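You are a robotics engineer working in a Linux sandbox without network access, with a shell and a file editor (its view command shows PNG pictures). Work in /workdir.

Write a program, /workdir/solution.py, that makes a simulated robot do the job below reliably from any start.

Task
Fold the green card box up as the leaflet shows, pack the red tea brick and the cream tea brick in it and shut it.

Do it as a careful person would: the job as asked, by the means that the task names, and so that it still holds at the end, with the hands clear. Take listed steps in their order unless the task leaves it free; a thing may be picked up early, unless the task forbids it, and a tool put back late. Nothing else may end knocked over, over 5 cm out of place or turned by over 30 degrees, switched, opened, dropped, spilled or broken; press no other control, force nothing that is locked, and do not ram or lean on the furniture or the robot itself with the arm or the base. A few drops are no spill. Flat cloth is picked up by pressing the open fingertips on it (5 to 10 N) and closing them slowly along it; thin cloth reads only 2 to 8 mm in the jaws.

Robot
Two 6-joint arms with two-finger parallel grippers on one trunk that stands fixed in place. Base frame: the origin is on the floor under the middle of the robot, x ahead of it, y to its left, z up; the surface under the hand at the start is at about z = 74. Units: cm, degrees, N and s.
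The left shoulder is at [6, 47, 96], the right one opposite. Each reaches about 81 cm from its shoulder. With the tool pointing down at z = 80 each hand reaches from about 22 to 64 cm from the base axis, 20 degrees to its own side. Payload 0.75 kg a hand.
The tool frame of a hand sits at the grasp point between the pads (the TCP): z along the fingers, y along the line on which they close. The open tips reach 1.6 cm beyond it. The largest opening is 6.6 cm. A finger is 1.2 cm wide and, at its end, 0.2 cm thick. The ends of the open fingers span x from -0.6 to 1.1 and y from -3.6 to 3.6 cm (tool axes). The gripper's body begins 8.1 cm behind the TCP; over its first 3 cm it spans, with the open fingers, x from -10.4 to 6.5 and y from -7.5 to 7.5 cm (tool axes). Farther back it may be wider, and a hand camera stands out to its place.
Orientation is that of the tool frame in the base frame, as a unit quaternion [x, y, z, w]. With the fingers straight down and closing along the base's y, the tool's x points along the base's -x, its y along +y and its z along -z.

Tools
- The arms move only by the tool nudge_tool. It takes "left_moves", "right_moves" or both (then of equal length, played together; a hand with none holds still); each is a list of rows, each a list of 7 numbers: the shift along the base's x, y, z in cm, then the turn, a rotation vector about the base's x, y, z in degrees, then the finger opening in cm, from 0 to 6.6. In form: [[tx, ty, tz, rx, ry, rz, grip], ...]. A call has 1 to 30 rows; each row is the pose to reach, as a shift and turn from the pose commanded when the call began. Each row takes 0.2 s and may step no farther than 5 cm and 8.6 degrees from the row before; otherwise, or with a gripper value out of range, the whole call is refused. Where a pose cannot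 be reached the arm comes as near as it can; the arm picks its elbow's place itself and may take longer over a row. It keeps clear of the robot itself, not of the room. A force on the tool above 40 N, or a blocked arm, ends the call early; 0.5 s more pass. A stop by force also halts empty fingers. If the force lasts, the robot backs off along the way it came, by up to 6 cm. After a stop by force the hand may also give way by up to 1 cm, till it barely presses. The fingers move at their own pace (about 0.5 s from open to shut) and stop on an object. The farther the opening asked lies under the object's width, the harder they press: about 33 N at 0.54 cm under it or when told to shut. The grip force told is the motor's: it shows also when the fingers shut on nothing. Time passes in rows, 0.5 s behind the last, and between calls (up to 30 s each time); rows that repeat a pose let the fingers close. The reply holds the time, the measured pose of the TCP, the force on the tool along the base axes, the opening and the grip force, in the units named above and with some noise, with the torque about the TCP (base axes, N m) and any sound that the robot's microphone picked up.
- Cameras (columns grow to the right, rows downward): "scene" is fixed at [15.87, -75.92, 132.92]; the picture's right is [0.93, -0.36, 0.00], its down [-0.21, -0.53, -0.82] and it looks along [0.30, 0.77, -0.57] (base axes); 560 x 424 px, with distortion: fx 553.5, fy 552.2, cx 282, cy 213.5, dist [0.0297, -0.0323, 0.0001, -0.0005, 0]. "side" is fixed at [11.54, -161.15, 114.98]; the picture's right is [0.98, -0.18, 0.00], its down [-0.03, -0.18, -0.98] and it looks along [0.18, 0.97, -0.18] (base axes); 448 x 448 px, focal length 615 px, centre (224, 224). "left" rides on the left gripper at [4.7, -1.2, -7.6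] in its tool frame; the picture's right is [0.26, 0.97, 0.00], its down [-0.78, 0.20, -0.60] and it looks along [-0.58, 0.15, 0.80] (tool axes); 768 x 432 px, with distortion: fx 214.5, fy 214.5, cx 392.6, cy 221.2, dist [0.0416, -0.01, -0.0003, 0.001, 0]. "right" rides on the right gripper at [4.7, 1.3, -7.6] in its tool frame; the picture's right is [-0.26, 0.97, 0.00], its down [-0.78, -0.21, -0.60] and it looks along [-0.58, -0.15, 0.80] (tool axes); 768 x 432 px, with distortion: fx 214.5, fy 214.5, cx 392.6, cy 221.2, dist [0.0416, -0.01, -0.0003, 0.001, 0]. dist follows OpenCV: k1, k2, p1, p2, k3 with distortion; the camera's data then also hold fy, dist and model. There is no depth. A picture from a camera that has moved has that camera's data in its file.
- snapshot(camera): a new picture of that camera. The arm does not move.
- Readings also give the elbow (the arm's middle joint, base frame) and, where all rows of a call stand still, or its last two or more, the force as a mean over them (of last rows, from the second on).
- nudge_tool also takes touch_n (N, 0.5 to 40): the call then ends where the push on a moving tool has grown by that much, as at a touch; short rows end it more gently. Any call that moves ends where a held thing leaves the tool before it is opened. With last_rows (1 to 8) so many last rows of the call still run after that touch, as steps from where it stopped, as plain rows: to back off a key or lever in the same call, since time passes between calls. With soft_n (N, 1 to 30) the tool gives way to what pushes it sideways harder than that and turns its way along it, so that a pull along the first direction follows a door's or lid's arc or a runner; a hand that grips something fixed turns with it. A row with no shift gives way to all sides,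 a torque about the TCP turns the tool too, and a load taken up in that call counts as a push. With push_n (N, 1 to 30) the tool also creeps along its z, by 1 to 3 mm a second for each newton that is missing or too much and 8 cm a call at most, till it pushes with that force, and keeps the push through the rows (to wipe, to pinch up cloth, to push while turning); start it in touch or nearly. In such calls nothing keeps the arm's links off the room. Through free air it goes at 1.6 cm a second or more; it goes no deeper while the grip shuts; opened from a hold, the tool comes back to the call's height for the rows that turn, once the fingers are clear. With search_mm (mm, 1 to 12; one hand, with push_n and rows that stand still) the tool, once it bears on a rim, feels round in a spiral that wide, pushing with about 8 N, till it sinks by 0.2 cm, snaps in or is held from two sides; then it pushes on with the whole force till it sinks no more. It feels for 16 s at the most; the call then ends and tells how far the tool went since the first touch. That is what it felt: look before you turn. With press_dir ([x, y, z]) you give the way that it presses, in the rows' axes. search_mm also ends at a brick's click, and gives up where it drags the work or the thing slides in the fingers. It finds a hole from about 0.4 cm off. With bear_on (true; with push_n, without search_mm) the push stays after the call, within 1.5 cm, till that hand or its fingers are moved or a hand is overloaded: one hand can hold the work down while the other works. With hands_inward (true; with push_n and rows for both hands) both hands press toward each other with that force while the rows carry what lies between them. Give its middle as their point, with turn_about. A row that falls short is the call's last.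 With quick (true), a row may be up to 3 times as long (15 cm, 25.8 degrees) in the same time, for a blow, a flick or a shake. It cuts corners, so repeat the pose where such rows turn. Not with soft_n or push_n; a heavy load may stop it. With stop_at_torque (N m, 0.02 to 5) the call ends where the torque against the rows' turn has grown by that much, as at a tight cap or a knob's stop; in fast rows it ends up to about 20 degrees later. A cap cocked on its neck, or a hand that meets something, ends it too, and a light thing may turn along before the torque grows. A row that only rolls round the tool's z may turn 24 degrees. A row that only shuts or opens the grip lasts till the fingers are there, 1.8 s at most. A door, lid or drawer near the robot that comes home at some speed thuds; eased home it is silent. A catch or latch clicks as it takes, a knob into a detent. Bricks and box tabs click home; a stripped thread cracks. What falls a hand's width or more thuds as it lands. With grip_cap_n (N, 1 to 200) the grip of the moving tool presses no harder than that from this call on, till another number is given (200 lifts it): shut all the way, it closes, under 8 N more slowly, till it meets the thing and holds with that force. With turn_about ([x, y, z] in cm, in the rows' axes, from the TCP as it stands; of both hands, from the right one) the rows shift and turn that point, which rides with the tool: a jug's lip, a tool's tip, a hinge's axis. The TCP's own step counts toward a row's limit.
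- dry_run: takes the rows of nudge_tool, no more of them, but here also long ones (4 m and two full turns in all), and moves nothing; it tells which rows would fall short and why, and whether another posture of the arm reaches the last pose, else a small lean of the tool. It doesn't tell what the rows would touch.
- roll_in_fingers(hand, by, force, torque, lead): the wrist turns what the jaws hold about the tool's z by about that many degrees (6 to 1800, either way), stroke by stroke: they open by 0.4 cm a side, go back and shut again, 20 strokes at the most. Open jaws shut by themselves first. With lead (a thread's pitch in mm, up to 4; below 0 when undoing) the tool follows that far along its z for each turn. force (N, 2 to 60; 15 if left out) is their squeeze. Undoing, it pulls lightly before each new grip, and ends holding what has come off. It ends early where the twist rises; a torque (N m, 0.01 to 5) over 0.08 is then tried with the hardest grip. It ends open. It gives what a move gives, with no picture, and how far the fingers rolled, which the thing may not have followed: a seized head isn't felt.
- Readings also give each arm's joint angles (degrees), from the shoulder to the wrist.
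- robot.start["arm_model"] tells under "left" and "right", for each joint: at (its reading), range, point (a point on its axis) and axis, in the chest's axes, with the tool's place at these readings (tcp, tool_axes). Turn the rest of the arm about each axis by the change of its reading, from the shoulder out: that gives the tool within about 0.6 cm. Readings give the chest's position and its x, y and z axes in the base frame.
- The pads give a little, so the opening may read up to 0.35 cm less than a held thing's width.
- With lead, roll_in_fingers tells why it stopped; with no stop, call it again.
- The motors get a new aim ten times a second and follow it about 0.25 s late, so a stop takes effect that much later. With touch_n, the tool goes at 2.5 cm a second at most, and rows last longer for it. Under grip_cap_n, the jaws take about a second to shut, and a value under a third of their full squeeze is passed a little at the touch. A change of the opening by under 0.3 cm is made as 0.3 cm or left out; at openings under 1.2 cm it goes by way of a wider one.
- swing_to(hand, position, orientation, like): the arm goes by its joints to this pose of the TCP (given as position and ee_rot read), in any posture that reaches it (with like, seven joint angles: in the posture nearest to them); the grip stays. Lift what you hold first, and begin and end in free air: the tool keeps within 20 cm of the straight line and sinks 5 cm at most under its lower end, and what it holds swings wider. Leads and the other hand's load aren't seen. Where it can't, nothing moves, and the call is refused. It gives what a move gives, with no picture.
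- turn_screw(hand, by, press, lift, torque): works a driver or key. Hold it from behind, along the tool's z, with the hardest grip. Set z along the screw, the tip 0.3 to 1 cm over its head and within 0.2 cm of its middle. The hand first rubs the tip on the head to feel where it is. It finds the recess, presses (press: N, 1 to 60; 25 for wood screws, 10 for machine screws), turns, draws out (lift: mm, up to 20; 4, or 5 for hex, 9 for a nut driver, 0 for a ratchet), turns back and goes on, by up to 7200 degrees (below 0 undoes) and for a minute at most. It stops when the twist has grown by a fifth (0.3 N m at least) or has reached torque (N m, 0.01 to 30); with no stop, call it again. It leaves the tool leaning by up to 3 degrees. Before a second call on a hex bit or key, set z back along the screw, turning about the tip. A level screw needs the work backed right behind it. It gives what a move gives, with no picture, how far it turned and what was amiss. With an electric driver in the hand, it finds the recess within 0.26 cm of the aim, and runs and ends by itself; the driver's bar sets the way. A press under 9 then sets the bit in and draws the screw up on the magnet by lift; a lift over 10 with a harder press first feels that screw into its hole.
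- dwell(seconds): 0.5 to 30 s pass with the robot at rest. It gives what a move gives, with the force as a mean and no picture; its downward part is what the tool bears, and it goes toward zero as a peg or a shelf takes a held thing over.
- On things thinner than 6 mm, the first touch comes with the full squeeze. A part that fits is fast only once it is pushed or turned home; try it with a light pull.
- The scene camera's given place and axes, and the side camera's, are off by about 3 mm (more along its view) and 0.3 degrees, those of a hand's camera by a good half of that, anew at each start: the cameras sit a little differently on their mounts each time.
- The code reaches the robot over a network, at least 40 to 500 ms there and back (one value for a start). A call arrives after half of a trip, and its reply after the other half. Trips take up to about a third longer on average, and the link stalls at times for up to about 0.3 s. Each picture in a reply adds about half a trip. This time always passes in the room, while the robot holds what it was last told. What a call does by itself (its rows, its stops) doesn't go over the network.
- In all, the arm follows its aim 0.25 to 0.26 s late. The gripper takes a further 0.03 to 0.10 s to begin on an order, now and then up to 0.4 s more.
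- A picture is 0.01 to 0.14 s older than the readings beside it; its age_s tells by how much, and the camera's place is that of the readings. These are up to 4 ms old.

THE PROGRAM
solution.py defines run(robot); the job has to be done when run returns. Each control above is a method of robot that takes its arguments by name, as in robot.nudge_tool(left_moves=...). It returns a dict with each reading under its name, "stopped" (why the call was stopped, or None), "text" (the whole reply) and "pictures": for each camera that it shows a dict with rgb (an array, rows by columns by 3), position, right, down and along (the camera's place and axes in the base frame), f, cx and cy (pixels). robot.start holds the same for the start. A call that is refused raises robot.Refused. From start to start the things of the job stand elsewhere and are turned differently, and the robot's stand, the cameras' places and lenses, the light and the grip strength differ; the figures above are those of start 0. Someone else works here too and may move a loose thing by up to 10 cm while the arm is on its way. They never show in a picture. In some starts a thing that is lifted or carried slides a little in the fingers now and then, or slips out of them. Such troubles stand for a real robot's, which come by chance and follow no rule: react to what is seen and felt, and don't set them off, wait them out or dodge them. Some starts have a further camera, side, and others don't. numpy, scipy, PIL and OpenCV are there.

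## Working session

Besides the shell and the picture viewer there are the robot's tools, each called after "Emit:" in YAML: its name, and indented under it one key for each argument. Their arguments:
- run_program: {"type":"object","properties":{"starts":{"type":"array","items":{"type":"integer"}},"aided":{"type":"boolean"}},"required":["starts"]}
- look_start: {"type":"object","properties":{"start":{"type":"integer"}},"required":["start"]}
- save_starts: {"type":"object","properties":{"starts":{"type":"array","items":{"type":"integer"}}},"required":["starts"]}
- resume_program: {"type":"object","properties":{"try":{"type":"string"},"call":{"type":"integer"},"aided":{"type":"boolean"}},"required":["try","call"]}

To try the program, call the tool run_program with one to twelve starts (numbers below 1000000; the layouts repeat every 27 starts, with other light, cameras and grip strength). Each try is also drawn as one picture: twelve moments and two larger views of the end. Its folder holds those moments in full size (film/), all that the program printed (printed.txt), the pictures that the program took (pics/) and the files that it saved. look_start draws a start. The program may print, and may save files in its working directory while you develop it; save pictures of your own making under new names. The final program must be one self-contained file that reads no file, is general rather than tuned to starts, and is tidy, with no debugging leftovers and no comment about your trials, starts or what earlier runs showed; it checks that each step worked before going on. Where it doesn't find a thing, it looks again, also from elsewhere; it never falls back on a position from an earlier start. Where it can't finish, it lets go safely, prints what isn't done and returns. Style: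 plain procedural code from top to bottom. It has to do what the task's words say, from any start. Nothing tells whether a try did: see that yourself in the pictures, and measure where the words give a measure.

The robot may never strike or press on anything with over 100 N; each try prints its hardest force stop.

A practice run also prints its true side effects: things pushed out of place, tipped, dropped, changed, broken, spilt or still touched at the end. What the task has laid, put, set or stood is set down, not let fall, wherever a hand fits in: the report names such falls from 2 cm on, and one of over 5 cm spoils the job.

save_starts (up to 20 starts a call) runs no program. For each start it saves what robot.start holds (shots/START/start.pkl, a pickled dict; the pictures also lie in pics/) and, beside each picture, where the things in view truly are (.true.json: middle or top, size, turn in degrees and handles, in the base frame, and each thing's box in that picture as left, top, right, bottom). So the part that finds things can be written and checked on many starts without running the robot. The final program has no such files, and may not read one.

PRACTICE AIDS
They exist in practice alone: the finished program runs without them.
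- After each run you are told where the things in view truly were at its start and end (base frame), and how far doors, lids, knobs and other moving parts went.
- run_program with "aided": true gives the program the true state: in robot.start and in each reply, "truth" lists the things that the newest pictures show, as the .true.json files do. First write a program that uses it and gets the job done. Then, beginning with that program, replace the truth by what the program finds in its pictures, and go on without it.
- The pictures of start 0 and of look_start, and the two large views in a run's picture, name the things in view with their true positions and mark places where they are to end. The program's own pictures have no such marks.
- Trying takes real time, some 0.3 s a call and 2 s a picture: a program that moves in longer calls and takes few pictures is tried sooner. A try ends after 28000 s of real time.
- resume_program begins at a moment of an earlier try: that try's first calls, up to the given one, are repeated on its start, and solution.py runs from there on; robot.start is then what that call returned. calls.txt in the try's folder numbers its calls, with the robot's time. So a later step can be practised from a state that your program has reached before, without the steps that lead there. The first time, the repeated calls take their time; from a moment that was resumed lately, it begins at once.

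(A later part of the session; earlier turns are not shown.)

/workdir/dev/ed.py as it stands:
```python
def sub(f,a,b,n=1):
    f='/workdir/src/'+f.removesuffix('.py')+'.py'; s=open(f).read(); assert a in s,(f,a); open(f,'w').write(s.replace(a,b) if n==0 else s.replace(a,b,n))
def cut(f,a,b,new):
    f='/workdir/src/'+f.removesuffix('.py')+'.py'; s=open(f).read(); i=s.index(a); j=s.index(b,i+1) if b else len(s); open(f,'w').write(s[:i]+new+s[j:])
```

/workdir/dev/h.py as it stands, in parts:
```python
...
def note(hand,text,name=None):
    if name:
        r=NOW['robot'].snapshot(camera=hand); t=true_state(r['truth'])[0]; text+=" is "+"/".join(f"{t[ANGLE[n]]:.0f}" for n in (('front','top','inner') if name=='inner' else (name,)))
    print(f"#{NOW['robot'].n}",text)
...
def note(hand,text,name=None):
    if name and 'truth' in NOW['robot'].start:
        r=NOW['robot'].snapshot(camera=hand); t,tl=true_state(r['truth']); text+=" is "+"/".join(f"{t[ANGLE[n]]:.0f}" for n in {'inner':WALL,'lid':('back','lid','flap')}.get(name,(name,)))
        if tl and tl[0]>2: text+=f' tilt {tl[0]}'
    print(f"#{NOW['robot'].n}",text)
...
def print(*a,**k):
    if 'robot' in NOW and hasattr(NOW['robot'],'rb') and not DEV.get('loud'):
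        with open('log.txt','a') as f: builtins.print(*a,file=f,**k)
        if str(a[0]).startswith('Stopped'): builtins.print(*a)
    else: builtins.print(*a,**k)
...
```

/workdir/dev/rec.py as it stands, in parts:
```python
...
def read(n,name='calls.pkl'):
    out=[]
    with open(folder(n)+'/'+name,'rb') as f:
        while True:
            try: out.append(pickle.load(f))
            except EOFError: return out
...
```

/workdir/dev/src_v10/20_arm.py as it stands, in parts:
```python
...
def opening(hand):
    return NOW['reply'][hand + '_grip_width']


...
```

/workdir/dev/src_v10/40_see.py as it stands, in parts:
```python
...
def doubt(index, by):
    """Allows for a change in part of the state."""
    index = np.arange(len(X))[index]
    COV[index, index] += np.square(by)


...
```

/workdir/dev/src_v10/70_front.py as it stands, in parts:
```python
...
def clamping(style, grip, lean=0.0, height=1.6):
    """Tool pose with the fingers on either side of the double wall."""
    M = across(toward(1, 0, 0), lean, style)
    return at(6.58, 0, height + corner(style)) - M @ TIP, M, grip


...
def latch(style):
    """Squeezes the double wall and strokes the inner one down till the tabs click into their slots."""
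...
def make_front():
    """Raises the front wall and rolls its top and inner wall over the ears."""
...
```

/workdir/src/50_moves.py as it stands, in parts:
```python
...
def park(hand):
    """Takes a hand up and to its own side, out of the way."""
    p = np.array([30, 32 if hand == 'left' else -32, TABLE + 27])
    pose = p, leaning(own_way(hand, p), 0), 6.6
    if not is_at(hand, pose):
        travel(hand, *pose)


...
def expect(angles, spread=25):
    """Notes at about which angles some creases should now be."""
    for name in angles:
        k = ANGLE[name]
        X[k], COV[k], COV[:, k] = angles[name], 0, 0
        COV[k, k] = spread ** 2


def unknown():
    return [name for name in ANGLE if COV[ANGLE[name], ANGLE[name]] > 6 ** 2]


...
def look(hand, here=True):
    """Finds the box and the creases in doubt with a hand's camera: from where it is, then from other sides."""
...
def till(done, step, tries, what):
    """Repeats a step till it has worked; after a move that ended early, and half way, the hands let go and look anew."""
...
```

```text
truly, at the start (base frame, cm): green card box middle [34.7, 14.0, 74.1], turned 62.0 degrees; tea brick middle [53.5, -14.7, 74.8], turned 51.0 degrees; green card box inside top [34.5, 14.0, 74.3], turned 62.0 degrees; tea brick middle [62.1, 17.1, 74.8], turned 143.0 degrees; box leaflet middle [61.1, 42.6, 87.3], turned -53.0 degrees; green card box right side middle [39.3, 22.5, 74.1], turned to 0.0 degrees (shut 90.0, open 0.0); green card box right back ear middle [31.5, 26.7, 74.1], turned to 0.0 degrees (shut 90.0, open 0.0); green card box right front ear middle [47.3, 18.1, 74.1], turned to -0.0 degrees (shut 90.0, open 0.0); green card box right lid wing middle [23.3, 30.1, 74.1], turned to 0.0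 degrees (shut 90.0, open 0.0); green card box back wall middle [26.8, 18.2, 74.1], turned to -0.0 degrees (shut 90.0, open 0.0); green card box front wall middle [42.6, 9.7, 74.1], turned to -0.0 degrees (shut 90.0, open 0.0); green card box wall top middle [44.7, 8.5, 74.1], turned to 0.0 degrees (shut 90.0, open 0.0); green card box inner wall middle [46.8, 7.4, 74.1], turned to 0.0 degrees (shut 90.0, open 0.0); green card box lid middle [19.4, 22.3, 74.1], turned to 0.0 degrees (shut 90.0, open 0.0); green card box left side middle [30.1, 5.4, 74.1], turned to 0.0 degrees (shut 90.0, open 0.0); green card box left back ear middle [22.3, 9.7, 74.1], turned to 0.0 degrees (shut 90.0, open 0.0)
truly, at the end (base frame, cm): green card box middle [44.5, 6.1, 74.1], turned 20.0 degrees; tea brick middle [43.1, 9.9, 75.1], turned 18.0 degrees; green card box inside top [44.4, 6.3, 74.3], turned 20.0 degrees; tea brick middle [44.9, 4.4, 75.1], turned -162.0 degrees; green card box left back ear middle [37.3, 10.6, 76.2], turned to 89.3 degrees (shut 90.0, open 0.0); green card box back wall middle [42.2, 12.8, 76.2], turned to 86.9 degrees (shut 90.0, open 0.0); green card box right back ear middle [47.3, 14.1, 76.2], turned to 89.3 degrees (shut 90.0, open 0.0); green card box lid middle [44.3, 6.8, 78.2], turned to 93.3 degrees (shut 90.0, open 0.0); green card box left lid wing middle [37.6, 4.2, 76.7], turned to 92.1 degrees (shut 90.0, open 0.0); box leaflet middle [61.1, 42.6, 87.3], turned -53.0 degrees; green card box left side middle [37.3, 3.6, 76.2], turned to 90.8 degrees (shut 90.0, open 0.0); green card box right lid wing middle [51.1, 9.0, 76.7], turned to 91.2 degrees (shut 90.0, open 0.0); green card box right side middle [51.7, 8.7, 76.2], turned to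 89.7 degrees (shut 90.0, open 0.0); green card box left front ear middle [41.9, -1.8, 76.2], turned to 89.5 degrees (shut 90.0, open 0.0); green card box wall top middle [46.7, -0.1, 78.3], turned to 82.2 degrees (shut 90.0, open 0.0); green card box lid flap middle [46.4, 0.7, 76.6], turned to 86.0 degrees (shut 90.0, open 0.0)
truly, parts that move: green card box right side turns from 90 (shut) to 0 (open) degrees: 0 at the start, 0 to 137.5 on the way, 89.7 at the end; green card box right back ear turns from 90 (shut) to 0 (open) degrees: 0 at the start, -6.7 to 146.5 on the way, 89.3 at the end; green card box right front ear turns from 90 (shut) to 0 (open) degrees: -0 at the start, -6.7 to 147.8 on the way, 89.5 at the end; green card box right lid wing turns from 90 (shut) to 0 (open) degrees: 0 at the start, 0 to 153.9 on the way, 91.2 at the end; green card box back wall turns from 90 (shut) to 0 (open) degrees: -0 at the start, -0.7 to 90.9 on the way, 86.9 at the end; green card box front wall turns from 90 (shut) to 0 (open) degrees: -0 at the start, -2.3 to 91.4 on the way, 89.3 at the end; green card box wall top turns from 90 (shut) to 0 (open) degrees: 0 at the start, -0.2 to 103.3 on the way, 82.2 at the end; green card box inner wall turns from 90 (shut) to 0 (open) degrees: 0 at the start, 0 to 104.1 on the way, 96.8 at the end

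start 190: the program ran to its end; ended at 1418 s after 714 calls; force stops 1, the hardest at 40 N; side effects: none; picture: runs/094_start190/film.png
truly, at the start (base frame, cm): green card box middle [44.8, 6.4, 74.1], turned 171.0 degrees; tea brick middle [36.7, -29.1, 74.8], turned 79.0 degrees; green card box inside top [44.8, 6.2, 74.3], turned 171.0 degrees; tea brick middle [58.9, -32.6, 74.8], turned 60.0 degrees; green card box right side middle [35.2, 8.0, 74.1], turned to 0.0 degrees (shut 90.0, open 0.0); green card box right back ear middle [33.9, -0.8, 74.1], turned to 0.0 degrees (shut 90.0, open 0.0); green card box right front ear middle [36.7, 17.0, 74.1], turned to -0.0 degrees (shut 90.0, open 0.0); green card box back wall middle [43.4, -2.5, 74.1], turned to -0.0 degrees (shut 90.0, open 0.0); green card box front wall middle [46.3, 15.3, 74.1], turned to -0.0 degrees (shut 90.0, open 0.0); green card box right lid wing middle [33.4, -9.7, 74.1], turned to 0.0 degrees (shut 90.0, open 0.0); green card box wall top middle [46.7, 17.6, 74.1], turned to -0.0 degrees (shut 90.0, open 0.0); green card box lid flap middle [40.8, -18.7, 74.1], turned to 0.0 degrees (shut 90.0, open 0.0); green card box lid middle [42.1, -10.8, 74.1], turned to 0.0 degrees (shut 90.0, open 0.0); green card box inner wall middle [47.0, 19.9, 74.1], turned to 0.0 degrees (shut 90.0, open 0.0); green card box left side middle [54.4, 4.9, 74.1], turned to 0.0 degrees (shut 90.0, open 0.0); green card box left back ear middle [53.0, -3.9, 74.1], turned to 0.0 degrees (shut 90.0, open 0.0)
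truly, at the end (base frame, cm): green card box middle [44.2, 7.3, 74.1], turned 20.0 degrees; tea brick middle [43.0, 10.9, 75.1], turned -163.0 degrees; green card box inside top [44.2, 7.5, 74.3], turned 20.0 degrees; tea brick middle [44.8, 5.5, 75.1], turned 20.0 degrees; green card box left back ear middle [37.0, 11.7, 76.2], turned to 90.0 degrees (shut 90.0, open 0.0); green card box back wall middle [41.9, 13.9, 76.2], turned to 87.5 degrees (shut 90.0, open 0.0); green card box right back ear middle [47.0, 15.3, 76.2], turned to 90.1 degrees (shut 90.0, open 0.0); green card box lid middle [44.0, 8.0, 77.9], turned to 95.5 degrees (shut 90.0, open 0.0); green card box left lid wing middle [37.3, 5.4, 76.4], turned to 90.8 degrees (shut 90.0, open 0.0); green card box left side middle [37.0, 4.8, 76.2], turned to 89.6 degrees (shut 90.0, open 0.0); green card box right lid wing middle [50.8, 10.2, 76.4], turned to 90.2 degrees (shut 90.0, open 0.0); green card box right side middle [51.4, 9.9, 76.2], turned to 89.6 degrees (shut 90.0, open 0.0); green card box wall top middle [46.4, 1.1, 78.3], turned to 80.0 degrees (shut 90.0, open 0.0); green card box left front ear middle [41.6, -0.6, 76.2], turned to 89.5 degrees (shut 90.0, open 0.0); green card box lid flap middle [46.2, 1.9, 76.0], turned to 84.1 degrees (shut 90.0, open 0.0); green card box inner wall middle [46.3, 1.5, 76.3], turned to 98.8 degrees (shut 90.0, open 0.0)
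truly, parts that move: green card box right side turns from 90 (shut) to 0 (open) degrees: 0 at the start, 0 to 136.3 on the way, 89.6 at the end; green card box right back ear turns from 90 (shut) to 0 (open) degrees: 0 at the start, -4 to 147 on the way, 90.1 at the end; green card box right front ear turns from 90 (shut) to 0 (open) degrees: -0 at the start, -4.1 to 146.6 on the way, 89.5 at the end; green card box back wall turns from 90 (shut) to 0 (open) degrees: -0 at the start, -0.9 to 90.7 on the way, 87.5 at the end; green card box front wall turns from 90 (shut) to 0 (open) degrees: -0 at the start, -1.9 to 91.4 on the way, 89.4 at the end; green card box right lid wing turns from 90 (shut) to 0 (open) degrees: 0 at the start, 0 to 152.9 on the way, 90.2 at the end; green card box wall top turns from 90 (shut) to 0 (open) degrees: -0 at the start, -0.1 to 100.4 on the way, 80 at the end; green card box lid flap turns from 90 (shut) to 0 (open) degrees: 0 at the start, 0 to 109.1 on the way, 84.1 at the end

start 193: the program ran to its end; ended at 1546 s after 749 calls; force stops 0; side effects: none; picture: runs/094_start193/film.png
truly, at the start (base frame, cm): green card box middle [49.0, 1.4, 74.1], turned -12.0 degrees; tea brick middle [44.4, -22.7, 74.8], turned 104.0 degrees; green card box inside top [49.0, 1.6, 74.3], turned -12.0 degrees; tea brick middle [56.5, -30.9, 74.8], turned -5.0 degrees; green card box left side middle [39.5, 3.5, 74.1], turned to 0.0 degrees (shut 90.0, open 0.0); green card box left back ear middle [41.5, 12.2, 74.1], turned to 0.0 degrees (shut 90.0, open 0.0); green card box inner wall middle [46.1, -12.0, 74.1], turned to 0.0 degrees (shut 90.0, open 0.0); green card box left front ear middle [37.6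, -5.4, 74.1], turned to -0.0 degrees (shut 90.0, open 0.0); green card box left lid wing middle [44.3, 20.6, 74.1], turned to 0.0 degrees (shut 90.0, open 0.0); green card box wall top middle [46.6, -9.7, 74.1], turned to -0.0 degrees (shut 90.0, open 0.0); green card box back wall middle [50.9, 10.2, 74.1], turned to -0.0 degrees (shut 90.0, open 0.0); green card box front wall middle [47.1, -7.3, 74.1], turned to -0.0 degrees (shut 90.0, open 0.0); green card box lid middle [52.7, 18.5, 74.1], turned to 0.0 degrees (shut 90.0, open 0.0); green card box right front ear middle [56.5, -9.6, 74.1], turned to -0.0 degrees (shut 90.0, open 0.0); green card box right side middle [58.5, -0.6, 74.1], turned to 0.0 degrees (shut 90.0, open 0.0); green card box right back ear middle [60.4, 8.1, 74.1], turned to 0.0 degrees (shut 90.0, open 0.0)
truly, at the end (base frame, cm): green card box middle [43.6, 6.1, 74.1], turned 18.0 degrees; tea brick middle [42.3, 9.7, 75.1], turned -162.0 degrees; green card box inside top [43.6, 6.2, 74.3], turned 18.0 degrees; tea brick middle [44.3, 4.3, 75.1], turned 19.0 degrees; green card box left back ear middle [36.5, 10.7, 76.2], turned to 89.3 degrees (shut 90.0, open 0.0); green card box back wall middle [41.4, 12.8, 76.2], turned to 86.8 degrees (shut 90.0, open 0.0); green card box right back ear middle [46.6, 14.0, 76.2], turned to 89.3 degrees (shut 90.0, open 0.0); green card box lid middle [43.4, 6.8, 78.4], turned to 91.9 degrees (shut 90.0, open 0.0); green card box left lid wing middle [36.7, 4.2, 76.9], turned to 92.3 degrees (shut 90.0, open 0.0); green card box left side middle [36.3, 3.7, 76.2], turned to 89.6 degrees (shut 90.0, open 0.0); green card box right lid wing middle [50.2, 8.7, 76.9], turned to 95.4 degrees (shut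 90.0, open 0.0); green card box left front ear middle [40.9, -1.8, 76.2], turned to 89.5 degrees (shut 90.0, open 0.0); green card box right side middle [50.9, 8.5, 76.2], turned to 89.6 degrees (shut 90.0, open 0.0); green card box wall top middle [45.7, -0.2, 78.3], turned to 82.3 degrees (shut 90.0, open 0.0); green card box front wall middle [45.8, -0.5, 76.2], turned to 89.3 degrees (shut 90.0, open 0.0); green card box lid flap middle [45.4, 0.6, 76.9], turned to 87.2 degrees (shut 90.0, open 0.0)
truly, parts that move: green card box left side turns from 90 (shut) to 0 (open) degrees: 0 at the start, 0 to 138.3 on the way, 89.6 at the end; green card box left back ear turns from 90 (shut) to 0 (open) degrees: 0 at the start, -8.4 to 146.5 on the way, 89.3 at the end; green card box inner wall turns from 90 (shut) to 0 (open) degrees: 0 at the start, 0 to 109.9 on the way, 96.7 at the end; green card box left front ear turns from 90 (shut) to 0 (open) degrees: -0 at the start, -8.4 to 141.3 on the way, 89.5 at the end; green card box left lid wing turns from 90 (shut) to 0 (open) degrees: 0 at the start, 0 to 155.7 on the way, 92.3 at the end; green card box wall top turns from 90 (shut) to 0 (open) degrees: -0 at the start, -0.2 to 106.3 on the way, 82.3 at the end; green card box back wall turns from 90 (shut) to 0 (open) degrees: -0 at the start, -1.1 to 90.8 on the way, 86.8 at the end; green card box front wall turns from 90 (shut) to 0 (open) degrees: -0 at the start, -2.2 to 91.4 on the way, 89.3 at the end

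start 204: the program ran to its end; ended at 1663 s after 767 calls; force stops 1, the hardest at 40 N; side effects: none; picture: runs/094_start204/film.png
truly, at the start (base frame, cm): green card box middle [44.3, 1.5, 74.1], turned -8.0 degrees; tea brick middle [42.3, -27.4, 74.8], turned -71.0 degrees; green card box inside top [44.3, 1.7, 74.3], turned -8.0 degrees; tea brick middle [58.2, -27.2, 74.8], turned -93.0 degrees; green card box left side middle [34.6, 2.8, 74.1], turned to 0.0 degrees (shut 90.0, open 0.0); green card box left back ear middle [35.9, 11.6, 74.1], turned to 0.0 degrees (shut 90.0, open 0.0); green card box left front ear middle [33.4, -6.2, 74.1], turned to -0.0 degrees (shut 90.0, open 0.0); green card box back wall middle [45.5, 10.4, 74.1], turned to -0.0 degrees (shut 90.0, open 0.0); green card box left lid wing middle [38.0, 20.2, 74.1], turned to 0.0 degrees (shut 90.0, open 0.0); green card box front wall middle [43.0, -7.4, 74.1], turned to -0.0 degrees (shut 90.0, open 0.0); green card box wall top middle [42.7, -9.8, 74.1], turned to -0.0 degrees (shut 90.0, open 0.0); green card box inner wall middle [42.4, -12.1, 74.1], turned to 0.0 degrees (shut 90.0, open 0.0); green card box lid middle [46.6, 18.7, 74.1], turned to 0.0 degrees (shut 90.0, open 0.0); green card box right side middle [53.9, 0.2, 74.1], turned to 0.0 degrees (shut 90.0, open 0.0); green card box right back ear middle [55.1, 9.0, 74.1], turned to 0.0 degrees (shut 90.0, open 0.0); green card box right front ear middle [52.6, -8.9, 74.1], turned to -0.0 degrees (shut 90.0, open 0.0)
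truly, at the end (base frame, cm): green card box middle [43.6, 6.6, 74.1], turned 19.0 degrees; tea brick middle [42.0, 10.3, 75.1], turned 19.0 degrees; green card box inside top [43.6, 6.8, 74.3], turned 19.0 degrees; tea brick middle [43.8, 4.8, 75.1], turned 19.0 degrees; green card box left back ear middle [36.4, 11.0, 76.2], turned to 89.3 degrees (shut 90.0, open 0.0); green card box back wall middle [41.3, 13.2, 76.2], turned to 87.0 degrees (shut 90.0, open 0.0); green card box right back ear middle [46.5, 14.6, 76.2], turned to 89.3 degrees (shut 90.0, open 0.0); green card box lid middle [43.4, 7.3, 78.2], turned to 93.5 degrees (shut 90.0, open 0.0); green card box left lid wing middle [36.8, 4.7, 76.7], turned to 94.9 degrees (shut 90.0, open 0.0); green card box left side middle [36.4, 4.0, 76.2], turned to 89.6 degrees (shut 90.0, open 0.0); green card box right lid wing middle [50.2, 9.4, 76.7], turned to 94.1 degrees (shut 90.0, open 0.0); green card box right side middle [50.9, 9.1, 76.2], turned to 89.6 degrees (shut 90.0, open 0.0); green card box left front ear middle [41.0, -1.3, 76.2], turned to 89.5 degrees (shut 90.0, open 0.0); green card box wall top middle [45.8, 0.4, 78.3], turned to 80.0 degrees (shut 90.0, open 0.0); green card box lid flap middle [45.6, 1.1, 76.5], turned to 85.9 degrees (shut 90.0, open 0.0); green card box inner wall middle [45.7, 0.7, 76.3], turned to 98.9 degrees (shut 90.0, open 0.0)
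truly, parts that move: green card box left side turns from 90 (shut) to 0 (open) degrees: 0 at the start, 0 to 138.6 on the way, 89.6 at the end; green card box left back ear turns from 90 (shut) to 0 (open) degrees: 0 at the start, -8.9 to 146.7 on the way, 89.3 at the end; green card box left front ear turns from 90 (shut) to 0 (open) degrees: -0 at the start, -9 to 143.3 on the way, 89.5 at the end; green card box back wall turns from 90 (shut) to 0 (open) degrees: -0 at the start, -0.9 to 90.7 on the way, 87 at the end; green card box left lid wing turns from 90 (shut) to 0 (open) degrees: 0 at the start, 0 to 159.6 on the way, 94.9 at the end; green card box front wall turns from 90 (shut) to 0 (open) degrees: -0 at the start, -2.6 to 91 on the way, 89.4 at the end; green card box wall top turns from 90 (shut) to 0 (open) degrees: -0 at the start, -0.1 to 98.2 on the way, 80 at the end; green card box inner wall turns from 90 (shut) to 0 (open) degrees: 0 at the start, 0 to 107.7 on the way, 98.9 at the end
```

```bash
cd /workdir; awk '/mark make the front/,0' runs/094_start210/log.txt | cut -c1-170 | head -90
```

```text
== mark make the front wall call 340
slide [ 40.33  12.73 -49.68] -> [ 40.   5. -55.] left side- (-1, 0)
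#344 l 199/219
#351 l 206/226 at(40.1,5.1,-55)
#354 l 72/73 be-=87
#358 r 106/112
#365 held is 5/4/4
#372 lift is 55/9/8
#376 r 113/126 front=26
#380 l 144/182
#384 r 87/115
#389 hem (55, 8, 7) ahead -1.06 hold -1.4
#390 hem (57, 12, 10) ahead -0.99 hold -2.5
#391 hem (58, 16, 12) ahead -0.68 hold -2.8
#393 hem (59, 20, 12) ahead -0.71 hold -3.0 is 49/30/13
#394 hem (59, 25, 12) ahead -0.52 hold -3.0
#396 hem (57, 32, 11) ahead -0.45 hold -3.0 is 50/42/10
#397 hem (51, 43, 11) ahead 0.04 hold -3.0
#399 hem (40, 60, 11) ahead 0.26 hold -2.8 is 42/67/6
#401 hem (6, 106, 10) ahead 0.65 hold -1.5 is 15/105/6
#403 hem (8, 60, 5) ahead -0.03 hold -1.5 is 6/65/2
#408 r 107/125 unk top front=17[13] top=55 inner=1[4]
#410 r 180/221 top=55
#413 l 70/75 front=17
#417 r 116/134 d(0.2,-0.5,0.2)
#423 raised is 81/55/1
#427 roll 95 tip [ 3.49 -0.4   3.95] is 88/92/9
#433 roll 130 tip [ 3.93 -0.48  1.94] is 90/99/35
#436 roll 172 tip [ 5.15 -0.41  1.36] is 88/98/59
#439 squeeze 16 g 2.05 clicks 0 is 88/97/60
#442 stroke g 1.97 clicks 0 is 91/80/101
#446 squeeze 22 g 0.89 clicks 0 is 90/81/100
#449 stroke g 1.3 clicks 0 is 91/83/98
#453 squeeze 200 g 0.89 clicks 0 is 89/84/96
#456 stroke g 1.27 clicks 0 is 91/86/95
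#460 squeeze 13 g 0.89 clicks 0 is 89/86/94
#463 stroke g 1.38 clicks 0 is 91/86/94
#467 squeeze 19 g 0.89 clicks 0 is 89/87/94
#470 stroke g 1.27 clicks 0 is 91/88/93
#475 r 49/63 unk inner d(-0.0,-0.9,-0.0) at(40.8,5.6,-53) front=89 top=87[53] inner=92[41] s+=89[84] fe+=90[82] s-=89[84] fe-=90[84]
#477 r 164/244 unmet s+ unk inner d(0.6,-0.5,0.4) at(41.4,6.0,-53) inner=92[43]
#479 r 106/116 unk inner inner=92[46] s+=89[95] s-=89
#482 r 151/192 unk inner d(0.5,-0.2,0.1)
#485 r 137/164 unk inner
#488 r 162/227 unmet fe+ unk inner
#490 r 69/91 unk inner d(0.3,-0.6,0.0)
#492 r 117/145 unk inner d(0.6,-0.5,-0.2)
#494 r 122/126 unk inner fe+=90[79]
#497 r 178/206 unmet fe+ unk inner d(0.5,-0.3,0.2) s+=89[92]
#500 r 197/232 unk inner
#503 r 177/235 unmet fe+ unk inner
#508 squeeze 16 g 0.89 clicks 0 is 89/89/92
#511 stroke g 1.32 clicks 0 is 91/89/92
#515 squeeze 22 g 0.89 clicks 0 is 89/89/92
#518 stroke g 1.35 clicks 0 is 91/89/91
#522 squeeze 200 g 0.89 clicks 0 is 89/89/92
#525 stroke g 1.32 clicks 0 is 91/89/91
#529 squeeze 13 g 0.89 clicks 0 is 89/89/91
#532 stroke g 1.4 clicks 0 is 91/90/91
#536 squeeze 19 g 0.89 clicks 0 is 89/89/91
#539 stroke g 1.35 clicks 0 is 91/90/91
#543 r 77/92 unk inner d(0.3,-0.5,0.4) at(41.8,6.9,-52)
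#545 r 254/274 unk inner
#547 r 139/142 unk inner
#550 r 173/204 unmet fe+ unk inner front=89
#553 r 201/216
#555 r 80/91
#559 squeeze 16 g 0.89 clicks 0 is 89/90/91
#562 stroke g 1.32 clicks 0 is 91/90/91
#566 squeeze 22 g 0.89 clicks 0 is 89/89/91
#569 stroke g 1.32 clicks 0 is 91/90/91
#573 squeeze 200 g 0.89 clicks 0 is 89/89/91
#576 stroke g 1.32 clicks 0 is 91/90/91
#580 squeeze 13 g 0.89 clicks 0 is 89/90/91
#583 stroke g 1.38 clicks 0 is 91/90/91
#587 squeeze 19 g 0.89 clicks 0 is 89/89/91
#590 stroke g 1.35 clicks 0 is 91/90/91
#594 r 85/91 unk inner at(42.7,7.8,-50)
#596 r 259/280 unk inner
#598 r 140/145 unk inner
#601 r 172/204 unmet fe+ unk inner
#604 r 206/222
#607 l 149/156 unk inner d(0.2,-0.2,-0.1) be+=86
#609 l 226/240 unk inner s+=89 s-=89
#612 l 305/326
#615 brick red 0.94 [ 59.7 -18.2 208. ] d(0.2,-0.6,0)
#617 brick cream 0.98 [ 51.8 -14.3  36. ] d(0.3,-0.6,0)
slide [ 42.66   8.   -50.96] -> [ 40.   5. -55.] left side- (-1, 0)
#620 l 162/181 unk inner
#622 l 154/158 unk inner
```

```bash
cd /workdir && python3 - <<'E'
import sys; sys.path.insert(0,'dev')
from rec import read
import re,glob
for run in ('94_210','94_204','94_180'):
    C=read(run)
    print(run,[(k,n,[l[:90] for l in r.get('text','').split('\n') if 'heard' in l or 'click' in l]) for k,(n,kw,r) in enumerate(C) if 'heard' in r.get('text','') or 'click' in r.get('text','')])
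C=read('94_210')
for k in (441,442,443): print(k,C[k][0],{a:b for a,b in C[k][1].items() if 'moves' not in a}); 
print(C[442][2]['text'][:900])
E
for d in runs/094_start* runs/089_start*; do echo $d $(grep -E "squeeze|stroke|roll 172" $d/log.txt | head -5 | sed -E 's/#[0-9]+ //; s/squeeze/sq/; s/clicks /c/' | tr '\n' ';'); done | cut -c6-200
```

```text
94_210 []
94_204 [(409, 'nudge_tool', ['heard: click, click'])]
94_180 [(376, 'nudge_tool', ['heard: click, click'])]
441 nudge_tool {}
442 snapshot {'camera': 'right'}
443 nudge_tool {'grip_cap_n': 200}
taken
094_start180 roll 172 tip [ 5.14 -0.43 1.35] is 88/98/60;sq 16 g 2.03 c0 is 88/96/61 tilt 3;stroke g 2.58 c0 is 91/77/88;sq 22 g 0.9 c0 is 90/72/108;stroke g 1.33 c2 is 91/80/100;
094_start185 roll 172 tip [ 4.91 -0.36 1.35] is 89/98/59;sq 16 g 2.05 c0 is 88/97/61;stroke g 2.88 c0 is 91/84/76;sq 22 g 0.86 c0 is 90/73/107;stroke g 1.31 c2 is 91/80/101;
094_start186 roll 172 tip [ 5.11 -0.23 1.44] is 88/97/60;sq 16 g 2.02 c0 is 88/97/60 tilt 3;stroke g 2.79 c0 is 91/83/78;sq 22 g 0.91 c0 is 90/71/107;stroke g 1.33 c2 is 91/80/101;
094_start190 roll 172 tip [ 5.07 -0.36 1.29] is 88/97/61;sq 16 g 2.02 c0 is 88/96/62 tilt 4;stroke g 2.53 c0 is 91/76/90;sq 22 g 0.85 c0 is 90/72/109;stroke g 1.34 c2 is 91/79/101;
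094_start193 roll 172 tip [ 5.15 -0.55 1.1 ] is 88/97/60;sq 16 g 1.85 c0 is 88/85/79 tilt 4;stroke g 2.09 c0 is 91/69/103;sq 22 g 0.86 c2 is 90/80/100;
094_start196 roll 172 tip [ 4.98 -0.48 1.12] is 88/97/60;sq 16 g 2.08 c0 is 88/96/62 tilt 3;stroke g 2.7 c0 is 91/80/82;sq 22 g 0.95 c0 is 90/71/106;stroke g 1.32 c0 is 91/76/104;
094_start201 roll 172 tip [ 5.21 -0.32 1.41] is 88/97/60;sq 16 g 1.93 c0 is 88/97/60;stroke g 2.87 c0 is 91/88/70;sq 22 g 0.89 c0 is 90/72/108;stroke g 1.31 c2 is 91/79/101;
094_start204 roll 172 tip [ 4.82 -0.5 1.26] is 88/97/60;sq 16 g 2.05 c0 is 88/95/63 tilt 3;stroke g 2.49 c0 is 91/75/90;sq 22 g 0.86 c0 is 90/73/108;stroke g 1.36 c2 is 91/80/101;
094_start206 roll 172 tip [ 5.05 -0.38 1.38] is 88/95/64;sq 16 g 2.06 c0 is 88/94/64 tilt 3;stroke g 2.56 c0 is 91/78/86;sq 22 g 0.94 c0 is 90/71/106;stroke g 1.36 c2 is 91/80/101;
094_start208 roll 172 tip [ 5.22 -0.36 1.31] is 88/97/60;sq 16 g 2.08 c0 is 88/97/60 tilt 3;stroke g 2.78 c0 is 91/82/78;sq 22 g 0.94 c0 is 90/71/107;stroke g 1.47 c2 is 91/80/100;
094_start210 roll 172 tip [ 5.15 -0.41 1.36] is 88/98/59;sq 16 g 2.05 c0 is 88/97/60;stroke g 1.97 c0 is 91/80/101;sq 22 g 0.89 c0 is 90/81/100;stroke g 1.3 c0 is 91/83/98;
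094_start215 roll 172 tip [ 5.05 -0.44 1.26] is 88/97/60;sq 16 g 1.37 c0 is 89/76/93 tilt 3;stroke g 1.54 c0 is 91/76/104;sq 22 g 0.86 c2 is 90/81/100;
089_start100 roll 172 tip [ 5. -0.4 1.37];sq 16 g 2.05 c0;stroke g 2.51 c0;sq 22 g 0.86 c2;
089_start103 roll 172 tip [ 5.08 -0.38 1.34];sq 16 g 2.07 c0;stroke g 2.33 c0;sq 22 g 0.87 c2;
089_start106 roll 172 tip [ 5.1 -0.46 1.09];sq 16 g 1.62 c0;stroke g 1.55 c0;sq 22 g 0.86 c2;
089_start109 roll 172 tip [ 4.99 -0.42 1.22];sq 16 g 2.06 c0;stroke g 2.57 c0;sq 22 g 0.87 c2;
089_start112 roll 172 tip [ 5.06 -0.43 1.34];sq 16 g 2.02 c0;stroke g 2.59 c0;sq 22 g 0.9 c0;stroke g 1.37 c0;
089_start115 roll 172 tip [ 5.05 -0.58 1.24];sq 16 g 2.12 c0;stroke g 2.56 c0;sq 22 g 0.94 c0;stroke g 1.37 c2;
089_start120 roll 172 tip [ 4.95 -0.5 1.18];sq 16 g 2.09 c0;stroke g 1.61 c0;
089_start123 roll 172 tip [ 5.21 -0.4 1.15];sq 16 g 1.8 c0;stroke g 2.05 c0;sq 22 g 0.88 c0;stroke g 1.32 c2;
089_start125 roll 172 tip [ 4.99 -0.41 1.37];sq 16 g 2.03 c0;stroke g 2.61 c0;sq 22 g 0.94 c0;stroke g 1.33 c0;
089_start128 roll 172 tip [ 5.05 -0.32 1.36];sq 16 g 1.97 c0;stroke g 2.81 c0;sq 22 g 0.87 c2;
089_start129 roll 172 tip [ 5.01 -0.35 1.36];sq 16 g 2.06 c0;stroke g 2.52 c0;sq 22 g 0.85 c0;stroke g 1.32 c2;
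089_start134 roll 172 tip [ 5.18 -0.48 1.34];sq 16 g 2.03 c0;stroke g 2.59 c0;sq 22 g 0.85 c0;stroke g 1.33 c2;
```

```bash
cd /workdir && python3 - <<'E'
import sys,re; sys.path.insert(0,'dev')
from ed import sub,cut
cut('70_front',"def latch(style):","def make_front():",'''def latch(style):
    """Squeezes the double wall and strokes the inner one down till the tabs click. Gives the wall's thickness."""
    hand = 'right'
    for squeeze in (16, 22, 200, 13, 19):
        go(hand, *clamping(style, 1.7, -3, 2.4), push=(0, 0, 0))
        go(hand, grip=0, grip_cap_n=squeeze, rest=3)
        note(hand, f'squeeze {squeeze} g {opening(hand)} clicks {NOW["clicks"]}', 'inner')  # dev
        thickness = opening(hand)
        if thickness < 0.3:
            raise Jam('the double wall is not between the fingers')
        if NOW['clicks'] < 2:
            go(hand, *clamping(style, 0, 0, 2.2), push=-EZ * 14, rest=0)
            go(hand, *clamping(style, 0, 18, 1.2), push=-EZ * 19, spin=3)
            note(hand, f'stroke g {opening(hand)} clicks {NOW["clicks"]}', 'inner')  # dev
        go(hand, grip=1.7, grip_cap_n=200, push=(0, 0, 0))
        if NOW['clicks'] >= 2:
            break
    go(hand, grip=3.5)
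    go(hand, *clamping(style, 3.5, 0, 8))
    return thickness


def stays_up():
    """Whether the front wall stands upright by itself, as it does only with its tabs in their slots."""
    expect({'front': 75, 'top': 75}, 14)
    expect({'inner': 80})
    look('right')
    return X[ANGLE['front']] > 85 and 'front' not in unknown()


''')
cut('70_front',"    latch(style)\n    park","",'''    flat = latch(style) < 4 * CARD
    park('left')
    doubt(slice(0, 3), (0.7, 0.7, 2))
    if NOW['clicks'] >= 2 or (stays_up() and flat):
        expect(LOCKED, 0.1)
        NOW['locked'] = set(LOCKED)
        look('right')


def fold_front():
    till(lambda: X[ANGLE['top']] > 40, crease_front, 10, 'the top of the front wall is not creased')
    NOW['clicks'] = 0
    till(lambda: NOW['locked'], make_front, 4, 'the front wall is not locked')
''')
E
grep -B3 -A1 "JAM" runs/094_start*/log.txt | grep -v "^--" | cut -c10-190 | head -80; for s in 206 215; do grep mark runs/094_start$s/log.txt | sed 's/.*call//' | tr '\n' ' '; echo; done
```

```text
start190/log.txt-#116 l 84/98
start190/log.txt-#123 l 80/96 d(0.3,0.4,-0.3) at(40.2,12.9,-50)
start190/log.txt-#125 l 153/192
start190/log.txt:JAM 138 the side- is not up
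start190/log.txt-Looking again: stopped in row 2 (left hand): the force on the tool passed its limit at 40 N (the readings are from after the stop); the commanded pose is now the me
start204/log.txt-drag card [-6 -4  0] left
start204/log.txt-#41 l 209/235 at(39.4,-2.1,-100)
start204/log.txt-#44 r 127/151
start204/log.txt:JAM 61 the side- is not up
start204/log.txt-Looking again: stopped in row 6 (right hand): the force on the tool passed its limit at 40 N (the readings are from after the stop); the commanded pose is now the m
start210/log.txt-#634 l 144/148 unk inner
start210/log.txt-#636 l 219/232 unk inner d(0.2,-0.3,-0.8)
start210/log.txt-#639 l 304/325
start210/log.txt:JAM 640 the front wall is not locked
start210/log.txt-Looking again: out of reach.
 0  32  45  176  268  418  619  663  698  721 
 0  33  33  180  272  389  555  599  630  661 
```

```bash
cd /workdir && awk '/mark shut/,0' runs/094_start215/log.txt | cut -c1-150 | head -70; echo ======; awk '/mark shut/,0' runs/094_start206/log.txt | cut -c1-150 | head -60
```

```text
== mark shut the lid call 661
#664 r 72/90
#669 l 67/77 d(0.6,-0.1,-0.6) flap=62[68]
#672 back up is 91/13/nan
stop gave [ 8.09 -0.08  0.31] [ 8.05 -0.06  0.31]
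#678 r 67/67 at(44.5,4.1,-64) back=91 lid=68 flap=62 be+=90[87] be-=90[86]
#680 r 67/67 d(0.7,-0.1,0.2) lid=71
#681 beside 70 edge 6.3 is 91/71/62
#688 pushed [ 5.56 -0.21  6.76] is 84/74/103
#694 down [ 5.24 -0.77  4.56] is 90/71/124
#696 off is 86/84/90
#697 r 56/57 unk flap at(45.0,3.1,-65) back=86 lid=85 flap=90[82]
#705 pressed is 91/92/88
see_lid [(149, array([86., 94.])), (150, array([86., 86.])), (-41, array([53., 54.]))]
#715 l 166/197 lid=92[86] flap=87[75]
#718 r 61/89 unmet lid
#720 r 150/174 lid=92
#726 l 135/152
#729 back up is 90/93/87
stop gave [ 7.77 -0.11  0.34] [ 7.77 -0.1   0.33]
#735 r 86/105 unmet s- d(0.6,-0.3,-0.5) back=87 lid=94[89] flap=85[63]
#737 r 84/104 unmet s-
#739 r 84/104 unmet s-
#741 r 79/99 unmet s-
#742 beside 47 edge 1.8 is 87/94/85
#749 pushed [ 4.15 -0.66  5.48] is 87/94/85
#755 down [ 4.19 -1.13  4.33] is 87/95/84
#757 off is 87/95/84
#758 r 65/70 unk flap flap=84
#766 pressed is 91/92/88
see_lid [(148, array([86., 94.])), (152, array([86., 86.])), (-12, array([68., 55.]))]
#776 l 168/199 back=87 lid=93[86] flap=87[75]
#779 r 61/90 unmet lid at(45.4,2.5,-64)
#781 r 157/173 lid=93
#787 l 141/161
#790 back up is 88/94/86
stop gave [ 7.69 -0.1   0.39] [ 7.71 -0.1   0.38]
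#795 r 83/105 unmet s- back=87 lid=94[89] flap=85[63]
#797 r 87/104 unmet s-
#799 r 87/106 unmet s-
#801 r 85/102 unmet s-
#802 beside 47 edge 1.8 is 87/94/85
#809 pushed [ 4.12 -0.78  5.29] is 87/94/85
#815 down [ 4.23 -1.26  4.15] is 87/96/84
#817 off is 87/96/84
#818 r 63/68 unk flap flap=84
#826 pressed is 91/92/88
see_lid [(149, array([86., 94.])), (156, array([86., 86.])), (-9, array([68., 54.]))]
#836 l 171/202 back=87 lid=92[86] flap=87[75]
#839 r 62/89 unmet lid
#841 r 147/176 lid=92
#847 l 142/158
#850 back up is 89/94/86
stop gave [ 7.75 -0.13  0.34] [ 7.75 -0.13  0.34]
#855 r 83/106 unmet s- back=87 lid=94[89] flap=85[63]
#857 r 83/102 unmet s-
#859 r 83/104 unmet s-
#861 r 79/100 unmet s-
#862 beside 47 edge 1.8 is 87/94/85
#869 pushed [ 4.24 -0.71  5.43] is 87/94/85
#875 down [ 4.31 -1.08  4.28] is 87/95/84
#877 off is 87/95/84
#878 r 64/71 unk flap at(46.0,1.5,-63) flap=84
#885 pressed is 91/92/88
see_lid [(150, array([86., 94.])), (152, array([86., 86.])), (-13, array([69., 55.]))]
#895 l 168/199 d(0.8,-0.1,-0.3) back=87 lid=92[86] flap=87[75]
#898 l 144/166
#901 r 57/92 unmet lid
#903 r 146/177 lid=92
#909 l 132/147
======
== mark shut the lid call 721
slide [ 42.48   0.6  -54.04] -> [ 44.   7. -70.] left side- (-1, 10)
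#724 l 145/155
#731 l 150/162 at(44.0,6.9,-70)
#734 r 83/87 d(0.6,0.0,0.4)
#739 l 61/86 unmet flap d(0.7,0.0,-0.4)
#741 l 115/162 unk flap
#743 l 142/146 unk flap
#746 l 162/212 unk flap
#749 l 125/165
#754 back up is 91/16/62
stop gave [ 7.53 -0.35  0.35] [ 7.56 -0.27  0.36]
#759 r 83/95 back=91 lid=74 flap=62 be+=90[87] be-=90[87]
#761 r 81/126 unmet s+ d(0.6,-0.0,0.5) lid=72[55] flap=62[53]
#763 r 81/89 lid=75 flap=62
#765 r 84/93 lid=72
#766 beside 65 edge 5.9 is 90/72/62
#773 pushed [ 5.43 -0.43  5.97] is 84/74/107
#779 down [ 5.27 -0.87  4.39] is 89/72/116
#781 off is 86/81/67
#782 r 66/79 unk flap back=86[88] lid=81[79] flap=67[81]
#789 pressed is 91/82/54
see_lid [(18, array([87., 94.])), (-41, array([86., 76.])), (154, array([52., 51.]))]
#799 l 157/164 unk flap at(44.1,6.3,-72) back=52 lid=49 flap=55[66] be+=87 be-=87
#802 r 85/88 unk flap
#804 r 288/382 unmet w+ d(0.8,0.1,-0.5) flap=55[60]
#806 r 258/285 unk w+ lid=49
#809 r 176/263 unmet front d(0.6,0.4,0.0)
#815 l 112/117 d(0.8,-0.0,-0.6)
#818 back up is 85/71/55
stop gave [ 7.47 -0.18  0.38] [ 7.54 -0.04  0.4 ]
#824 r 78/92 back=87 lid=79
#826 r 70/89 back=85[89] lid=76[72]
#827 beside 63 edge 6.5 is 84/76/55
#834 pushed [ 5.33 -0.46  6.77] is 84/72/107
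#840 down [ 5.33 -1.05  4.47] is 86/74/110
#842 off is 86/82/67
#843 r 58/83 unk flap lid=82[79] flap=67[81]
#851 pressed is 91/82/53
see_lid [(36, array([87., 94.])), (-14, array([86., 76.])), (73, array([56., 55.]))]
#861 l 96/142 unmet w- unk flap back=52[56] lid=49[55] flap=54[69]
#864 r 86/91 unk flap
#866 r MISS 134/282 unk flap
#868 r 208/279 unmet flap at(44.3,6.6,-74) back=52
#871 r 216/279 lid=49 flap=54[57]
#877 l 110/114 d(0.9,-0.3,-0.2)
#880 back up is 86/71/54
stop gave [ 7.52 -0.3   0.37] [ 7.56 -0.25  0.37]
#888 r 78/89 back=88 lid=77
#890 r 72/93
#891 beside 63 edge 6.0 is 86/76/54
#898 pushed [ 5.66 -0.35  6.29] is 86/73/105
#904 down [ 5.56 -0.84  4.45] is 86/76/115
#906 off is 86/84/90
#907 r 55/71 unk flap d(0.7,-0.1,-0.5) back=86 lid=84 flap=90[83]
#915 pressed is 91/92/88
see_lid [(147, array([86., 94.])), (140, array([86., 86.])), (0, array([52., 53.]))]
#925 l 149/153 d(0.8,-0.3,-0.4) at(44.5,5.9,-75) lid=92 flap=87
```

```bash
cd /workdir && for d in runs/094_start* runs/086_start* runs/080_start*; do grep -E " beside | pushed | down | off is" $d/log.txt | head -12 | sed -E 's/#[0-9]+ //; s/ is / /; s/ +/ /g' | tr '\n' ' ' | sed "s/beside/\n${d:5} /g"; done | grep -v "^$" | cut -c1-170
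```

```text
094_start180  68 edge 6.4 91/70/56 pushed [ 5.56 -0.5 6.38] 85/77/91 down [ 5.33 -1.07 4.46] 86/82/119 off 86/85/90 
094_start185  68 edge 6.1 91/71/63 pushed [ 5.51 -0.37 6.39] 84/75/110 down [ 5.31 -1.16 4.32] 86/81/124 off 86/86/90 
094_start186  75 edge 6.1 91/72/62 pushed [ 5.7 -0.13 6.26] 84/74/111 down [ 5.25 -0.92 4.33] 90/73/127 off 86/88/89 
094_start190  70 edge 6.3 91/71/56 pushed [ 5.53 -0.14 6.93] 85/77/87 down [ 5.77 -0.45 4.83] 86/84/109 off 86/86/90 
094_start193  68 edge 6.9 91/68/63 pushed [ 5.72 -0.41 7.11] 87/70/105 down [ 5.38 -1.18 4.31] 91/71/121 off 86/82/90 
094_start196  68 edge 6.1 91/72/62 pushed [ 5.78 -0.15 6.46] 84/75/102 down [ 5.45 -0.76 4.6 ] 85/80/119 off 86/84/90 
094_start201  68 edge 6.3 91/71/58 pushed [ 5.82 -0.13 6.78] 84/76/90 down [ 5.76 -0.99 4.41] 86/82/114 off 86/85/90 
094_start204  68 edge 6.2 91/71/60 pushed [ 5.78 -0.08 6.48] 85/76/98 down [ 5.57 -0.76 4.48] 86/82/116 off 86/85/90 
094_start206  65 edge 5.9 90/72/62 pushed [ 5.43 -0.43 5.97] 84/74/107 down [ 5.27 -0.87 4.39] 89/72/116 off 86/81/67 
094_start206  63 edge 6.5 84/76/55 pushed [ 5.33 -0.46 6.77] 84/72/107 down [ 5.33 -1.05 4.47] 86/74/110 off 86/82/67 
094_start206  63 edge 6.0 86/76/54 pushed [ 5.66 -0.35 6.29] 86/73/105 down [ 5.56 -0.84 4.45] 86/76/115 off 86/84/90 
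094_start208  68 edge 6.8 91/69/63 pushed [ 5.74 -0.07 7.14] 84/73/98 down [ 5.48 -0.56 4.77] 85/80/118 off 86/84/90 
094_start215  70 edge 6.3 91/71/62 pushed [ 5.56 -0.21 6.76] 84/74/103 down [ 5.24 -0.77 4.56] 90/71/124 off 86/84/90 
094_start215  47 edge 1.8 87/94/85 pushed [ 4.15 -0.66 5.48] 87/94/85 down [ 4.19 -1.13 4.33] 87/95/84 off 87/95/84 
094_start215  47 edge 1.8 87/94/85 pushed [ 4.12 -0.78 5.29] 87/94/85 down [ 4.23 -1.26 4.15] 87/96/84 off 87/96/84 
086_start65  65 edge 6.4 89/71/63 pushed [ 5.73 -0.22 6.84] 84/74/100 down [ 5.49 -0.83 4.73] 85/81/119 off 86/84/90 
086_start66  68 edge 6.3 91/71/60 pushed [ 5.62 -0.19 6.62] 84/75/99 down [ 5.38 -0.94 4.39] 89/74/119 off 86/83/90 
086_start70  68 edge 6.6 91/69/64 pushed [ 5.59 -0.09 7.08] 84/76/91 down [ 5.45 -1.1 4.46] 86/83/116 off 86/85/90 
086_start72  68 edge 6.5 91/70/62 pushed [ 5.75 -0.32 6.93] 84/74/100 down [ 5.46 -1.19 4.34] 90/72/117 off 86/84/90 
086_start73  65 edge 6.5 90/70/64 pushed [ 5.59 -0.31 6.6 ] 84/73/107 down [ 5.3 -0.8 4.49] 86/75/117 off 86/83/90 
086_start76  68 edge 6.6 90/70/64 pushed [ 5.67 -0.16 6.77] 84/75/96 down [ 5.43 -0.94 4.41] 86/82/117 off 86/84/90 
086_start77  68 edge 6.2 90/70/59 pushed [ 5.76 -0.17 6.56] 84/76/95 down [ 5.68 -0.92 4.43] 86/83/114 off 86/84/90 
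080_start54  68 edge 6.8 91/68/64 pushed [ 5.64 -0.28 7.23] 84/73/99 down [ 5.34 -1.1 4.32] 87/80/123 off 86/86/90 
080_start56  68 edge 6.7 91/69/62 pushed [ 5.74 -0.12 7.19] 84/75/91 down [ 5.37 -0.76 4.69] 85/80/117 off 86/84/90 
080_start58  68 edge 6.0 91/72/62 pushed [ 5.74 -0.31 6.08] 85/76/106 down [ 5.3 -0.91 4.26] 88/76/122 off 86/84/90 
080_start59  73 edge 6.2 91/71/64 pushed [ 5.57 -0.37 6.42] 90/66/121 down [ 5.37 -0.92 4.45] 90/73/127 off 86/87/90 
080_start62  68 edge 6.1 91/71/64 pushed [ 5.71 -0.3 6.42] 84/75/107 down [ 5.37 -1.04 4.32] 87/75/117 off 86/85/90 
080_start63  66 edge 6.9 90/69/61 pushed [ 5.63 -0.23 7.27] 84/73/97 down [ 5.39 -0.84 4.42] 90/71/116 off 85/81/90 
080_start67  68 edge 6.6 91/69/62 pushed [ 5.71 -0.38 6.67] 84/75/95 down [ 5.41 -0.94 4.35] 88/80/119 off 86/85/90 
080_start68  71 edge 6.6 91/69/69 pushed [ 5.26 -0.52 6.77] 91/62/121 down [ 5.22 -0.97 4.45] 91/70/128 off 86/84/90 
```

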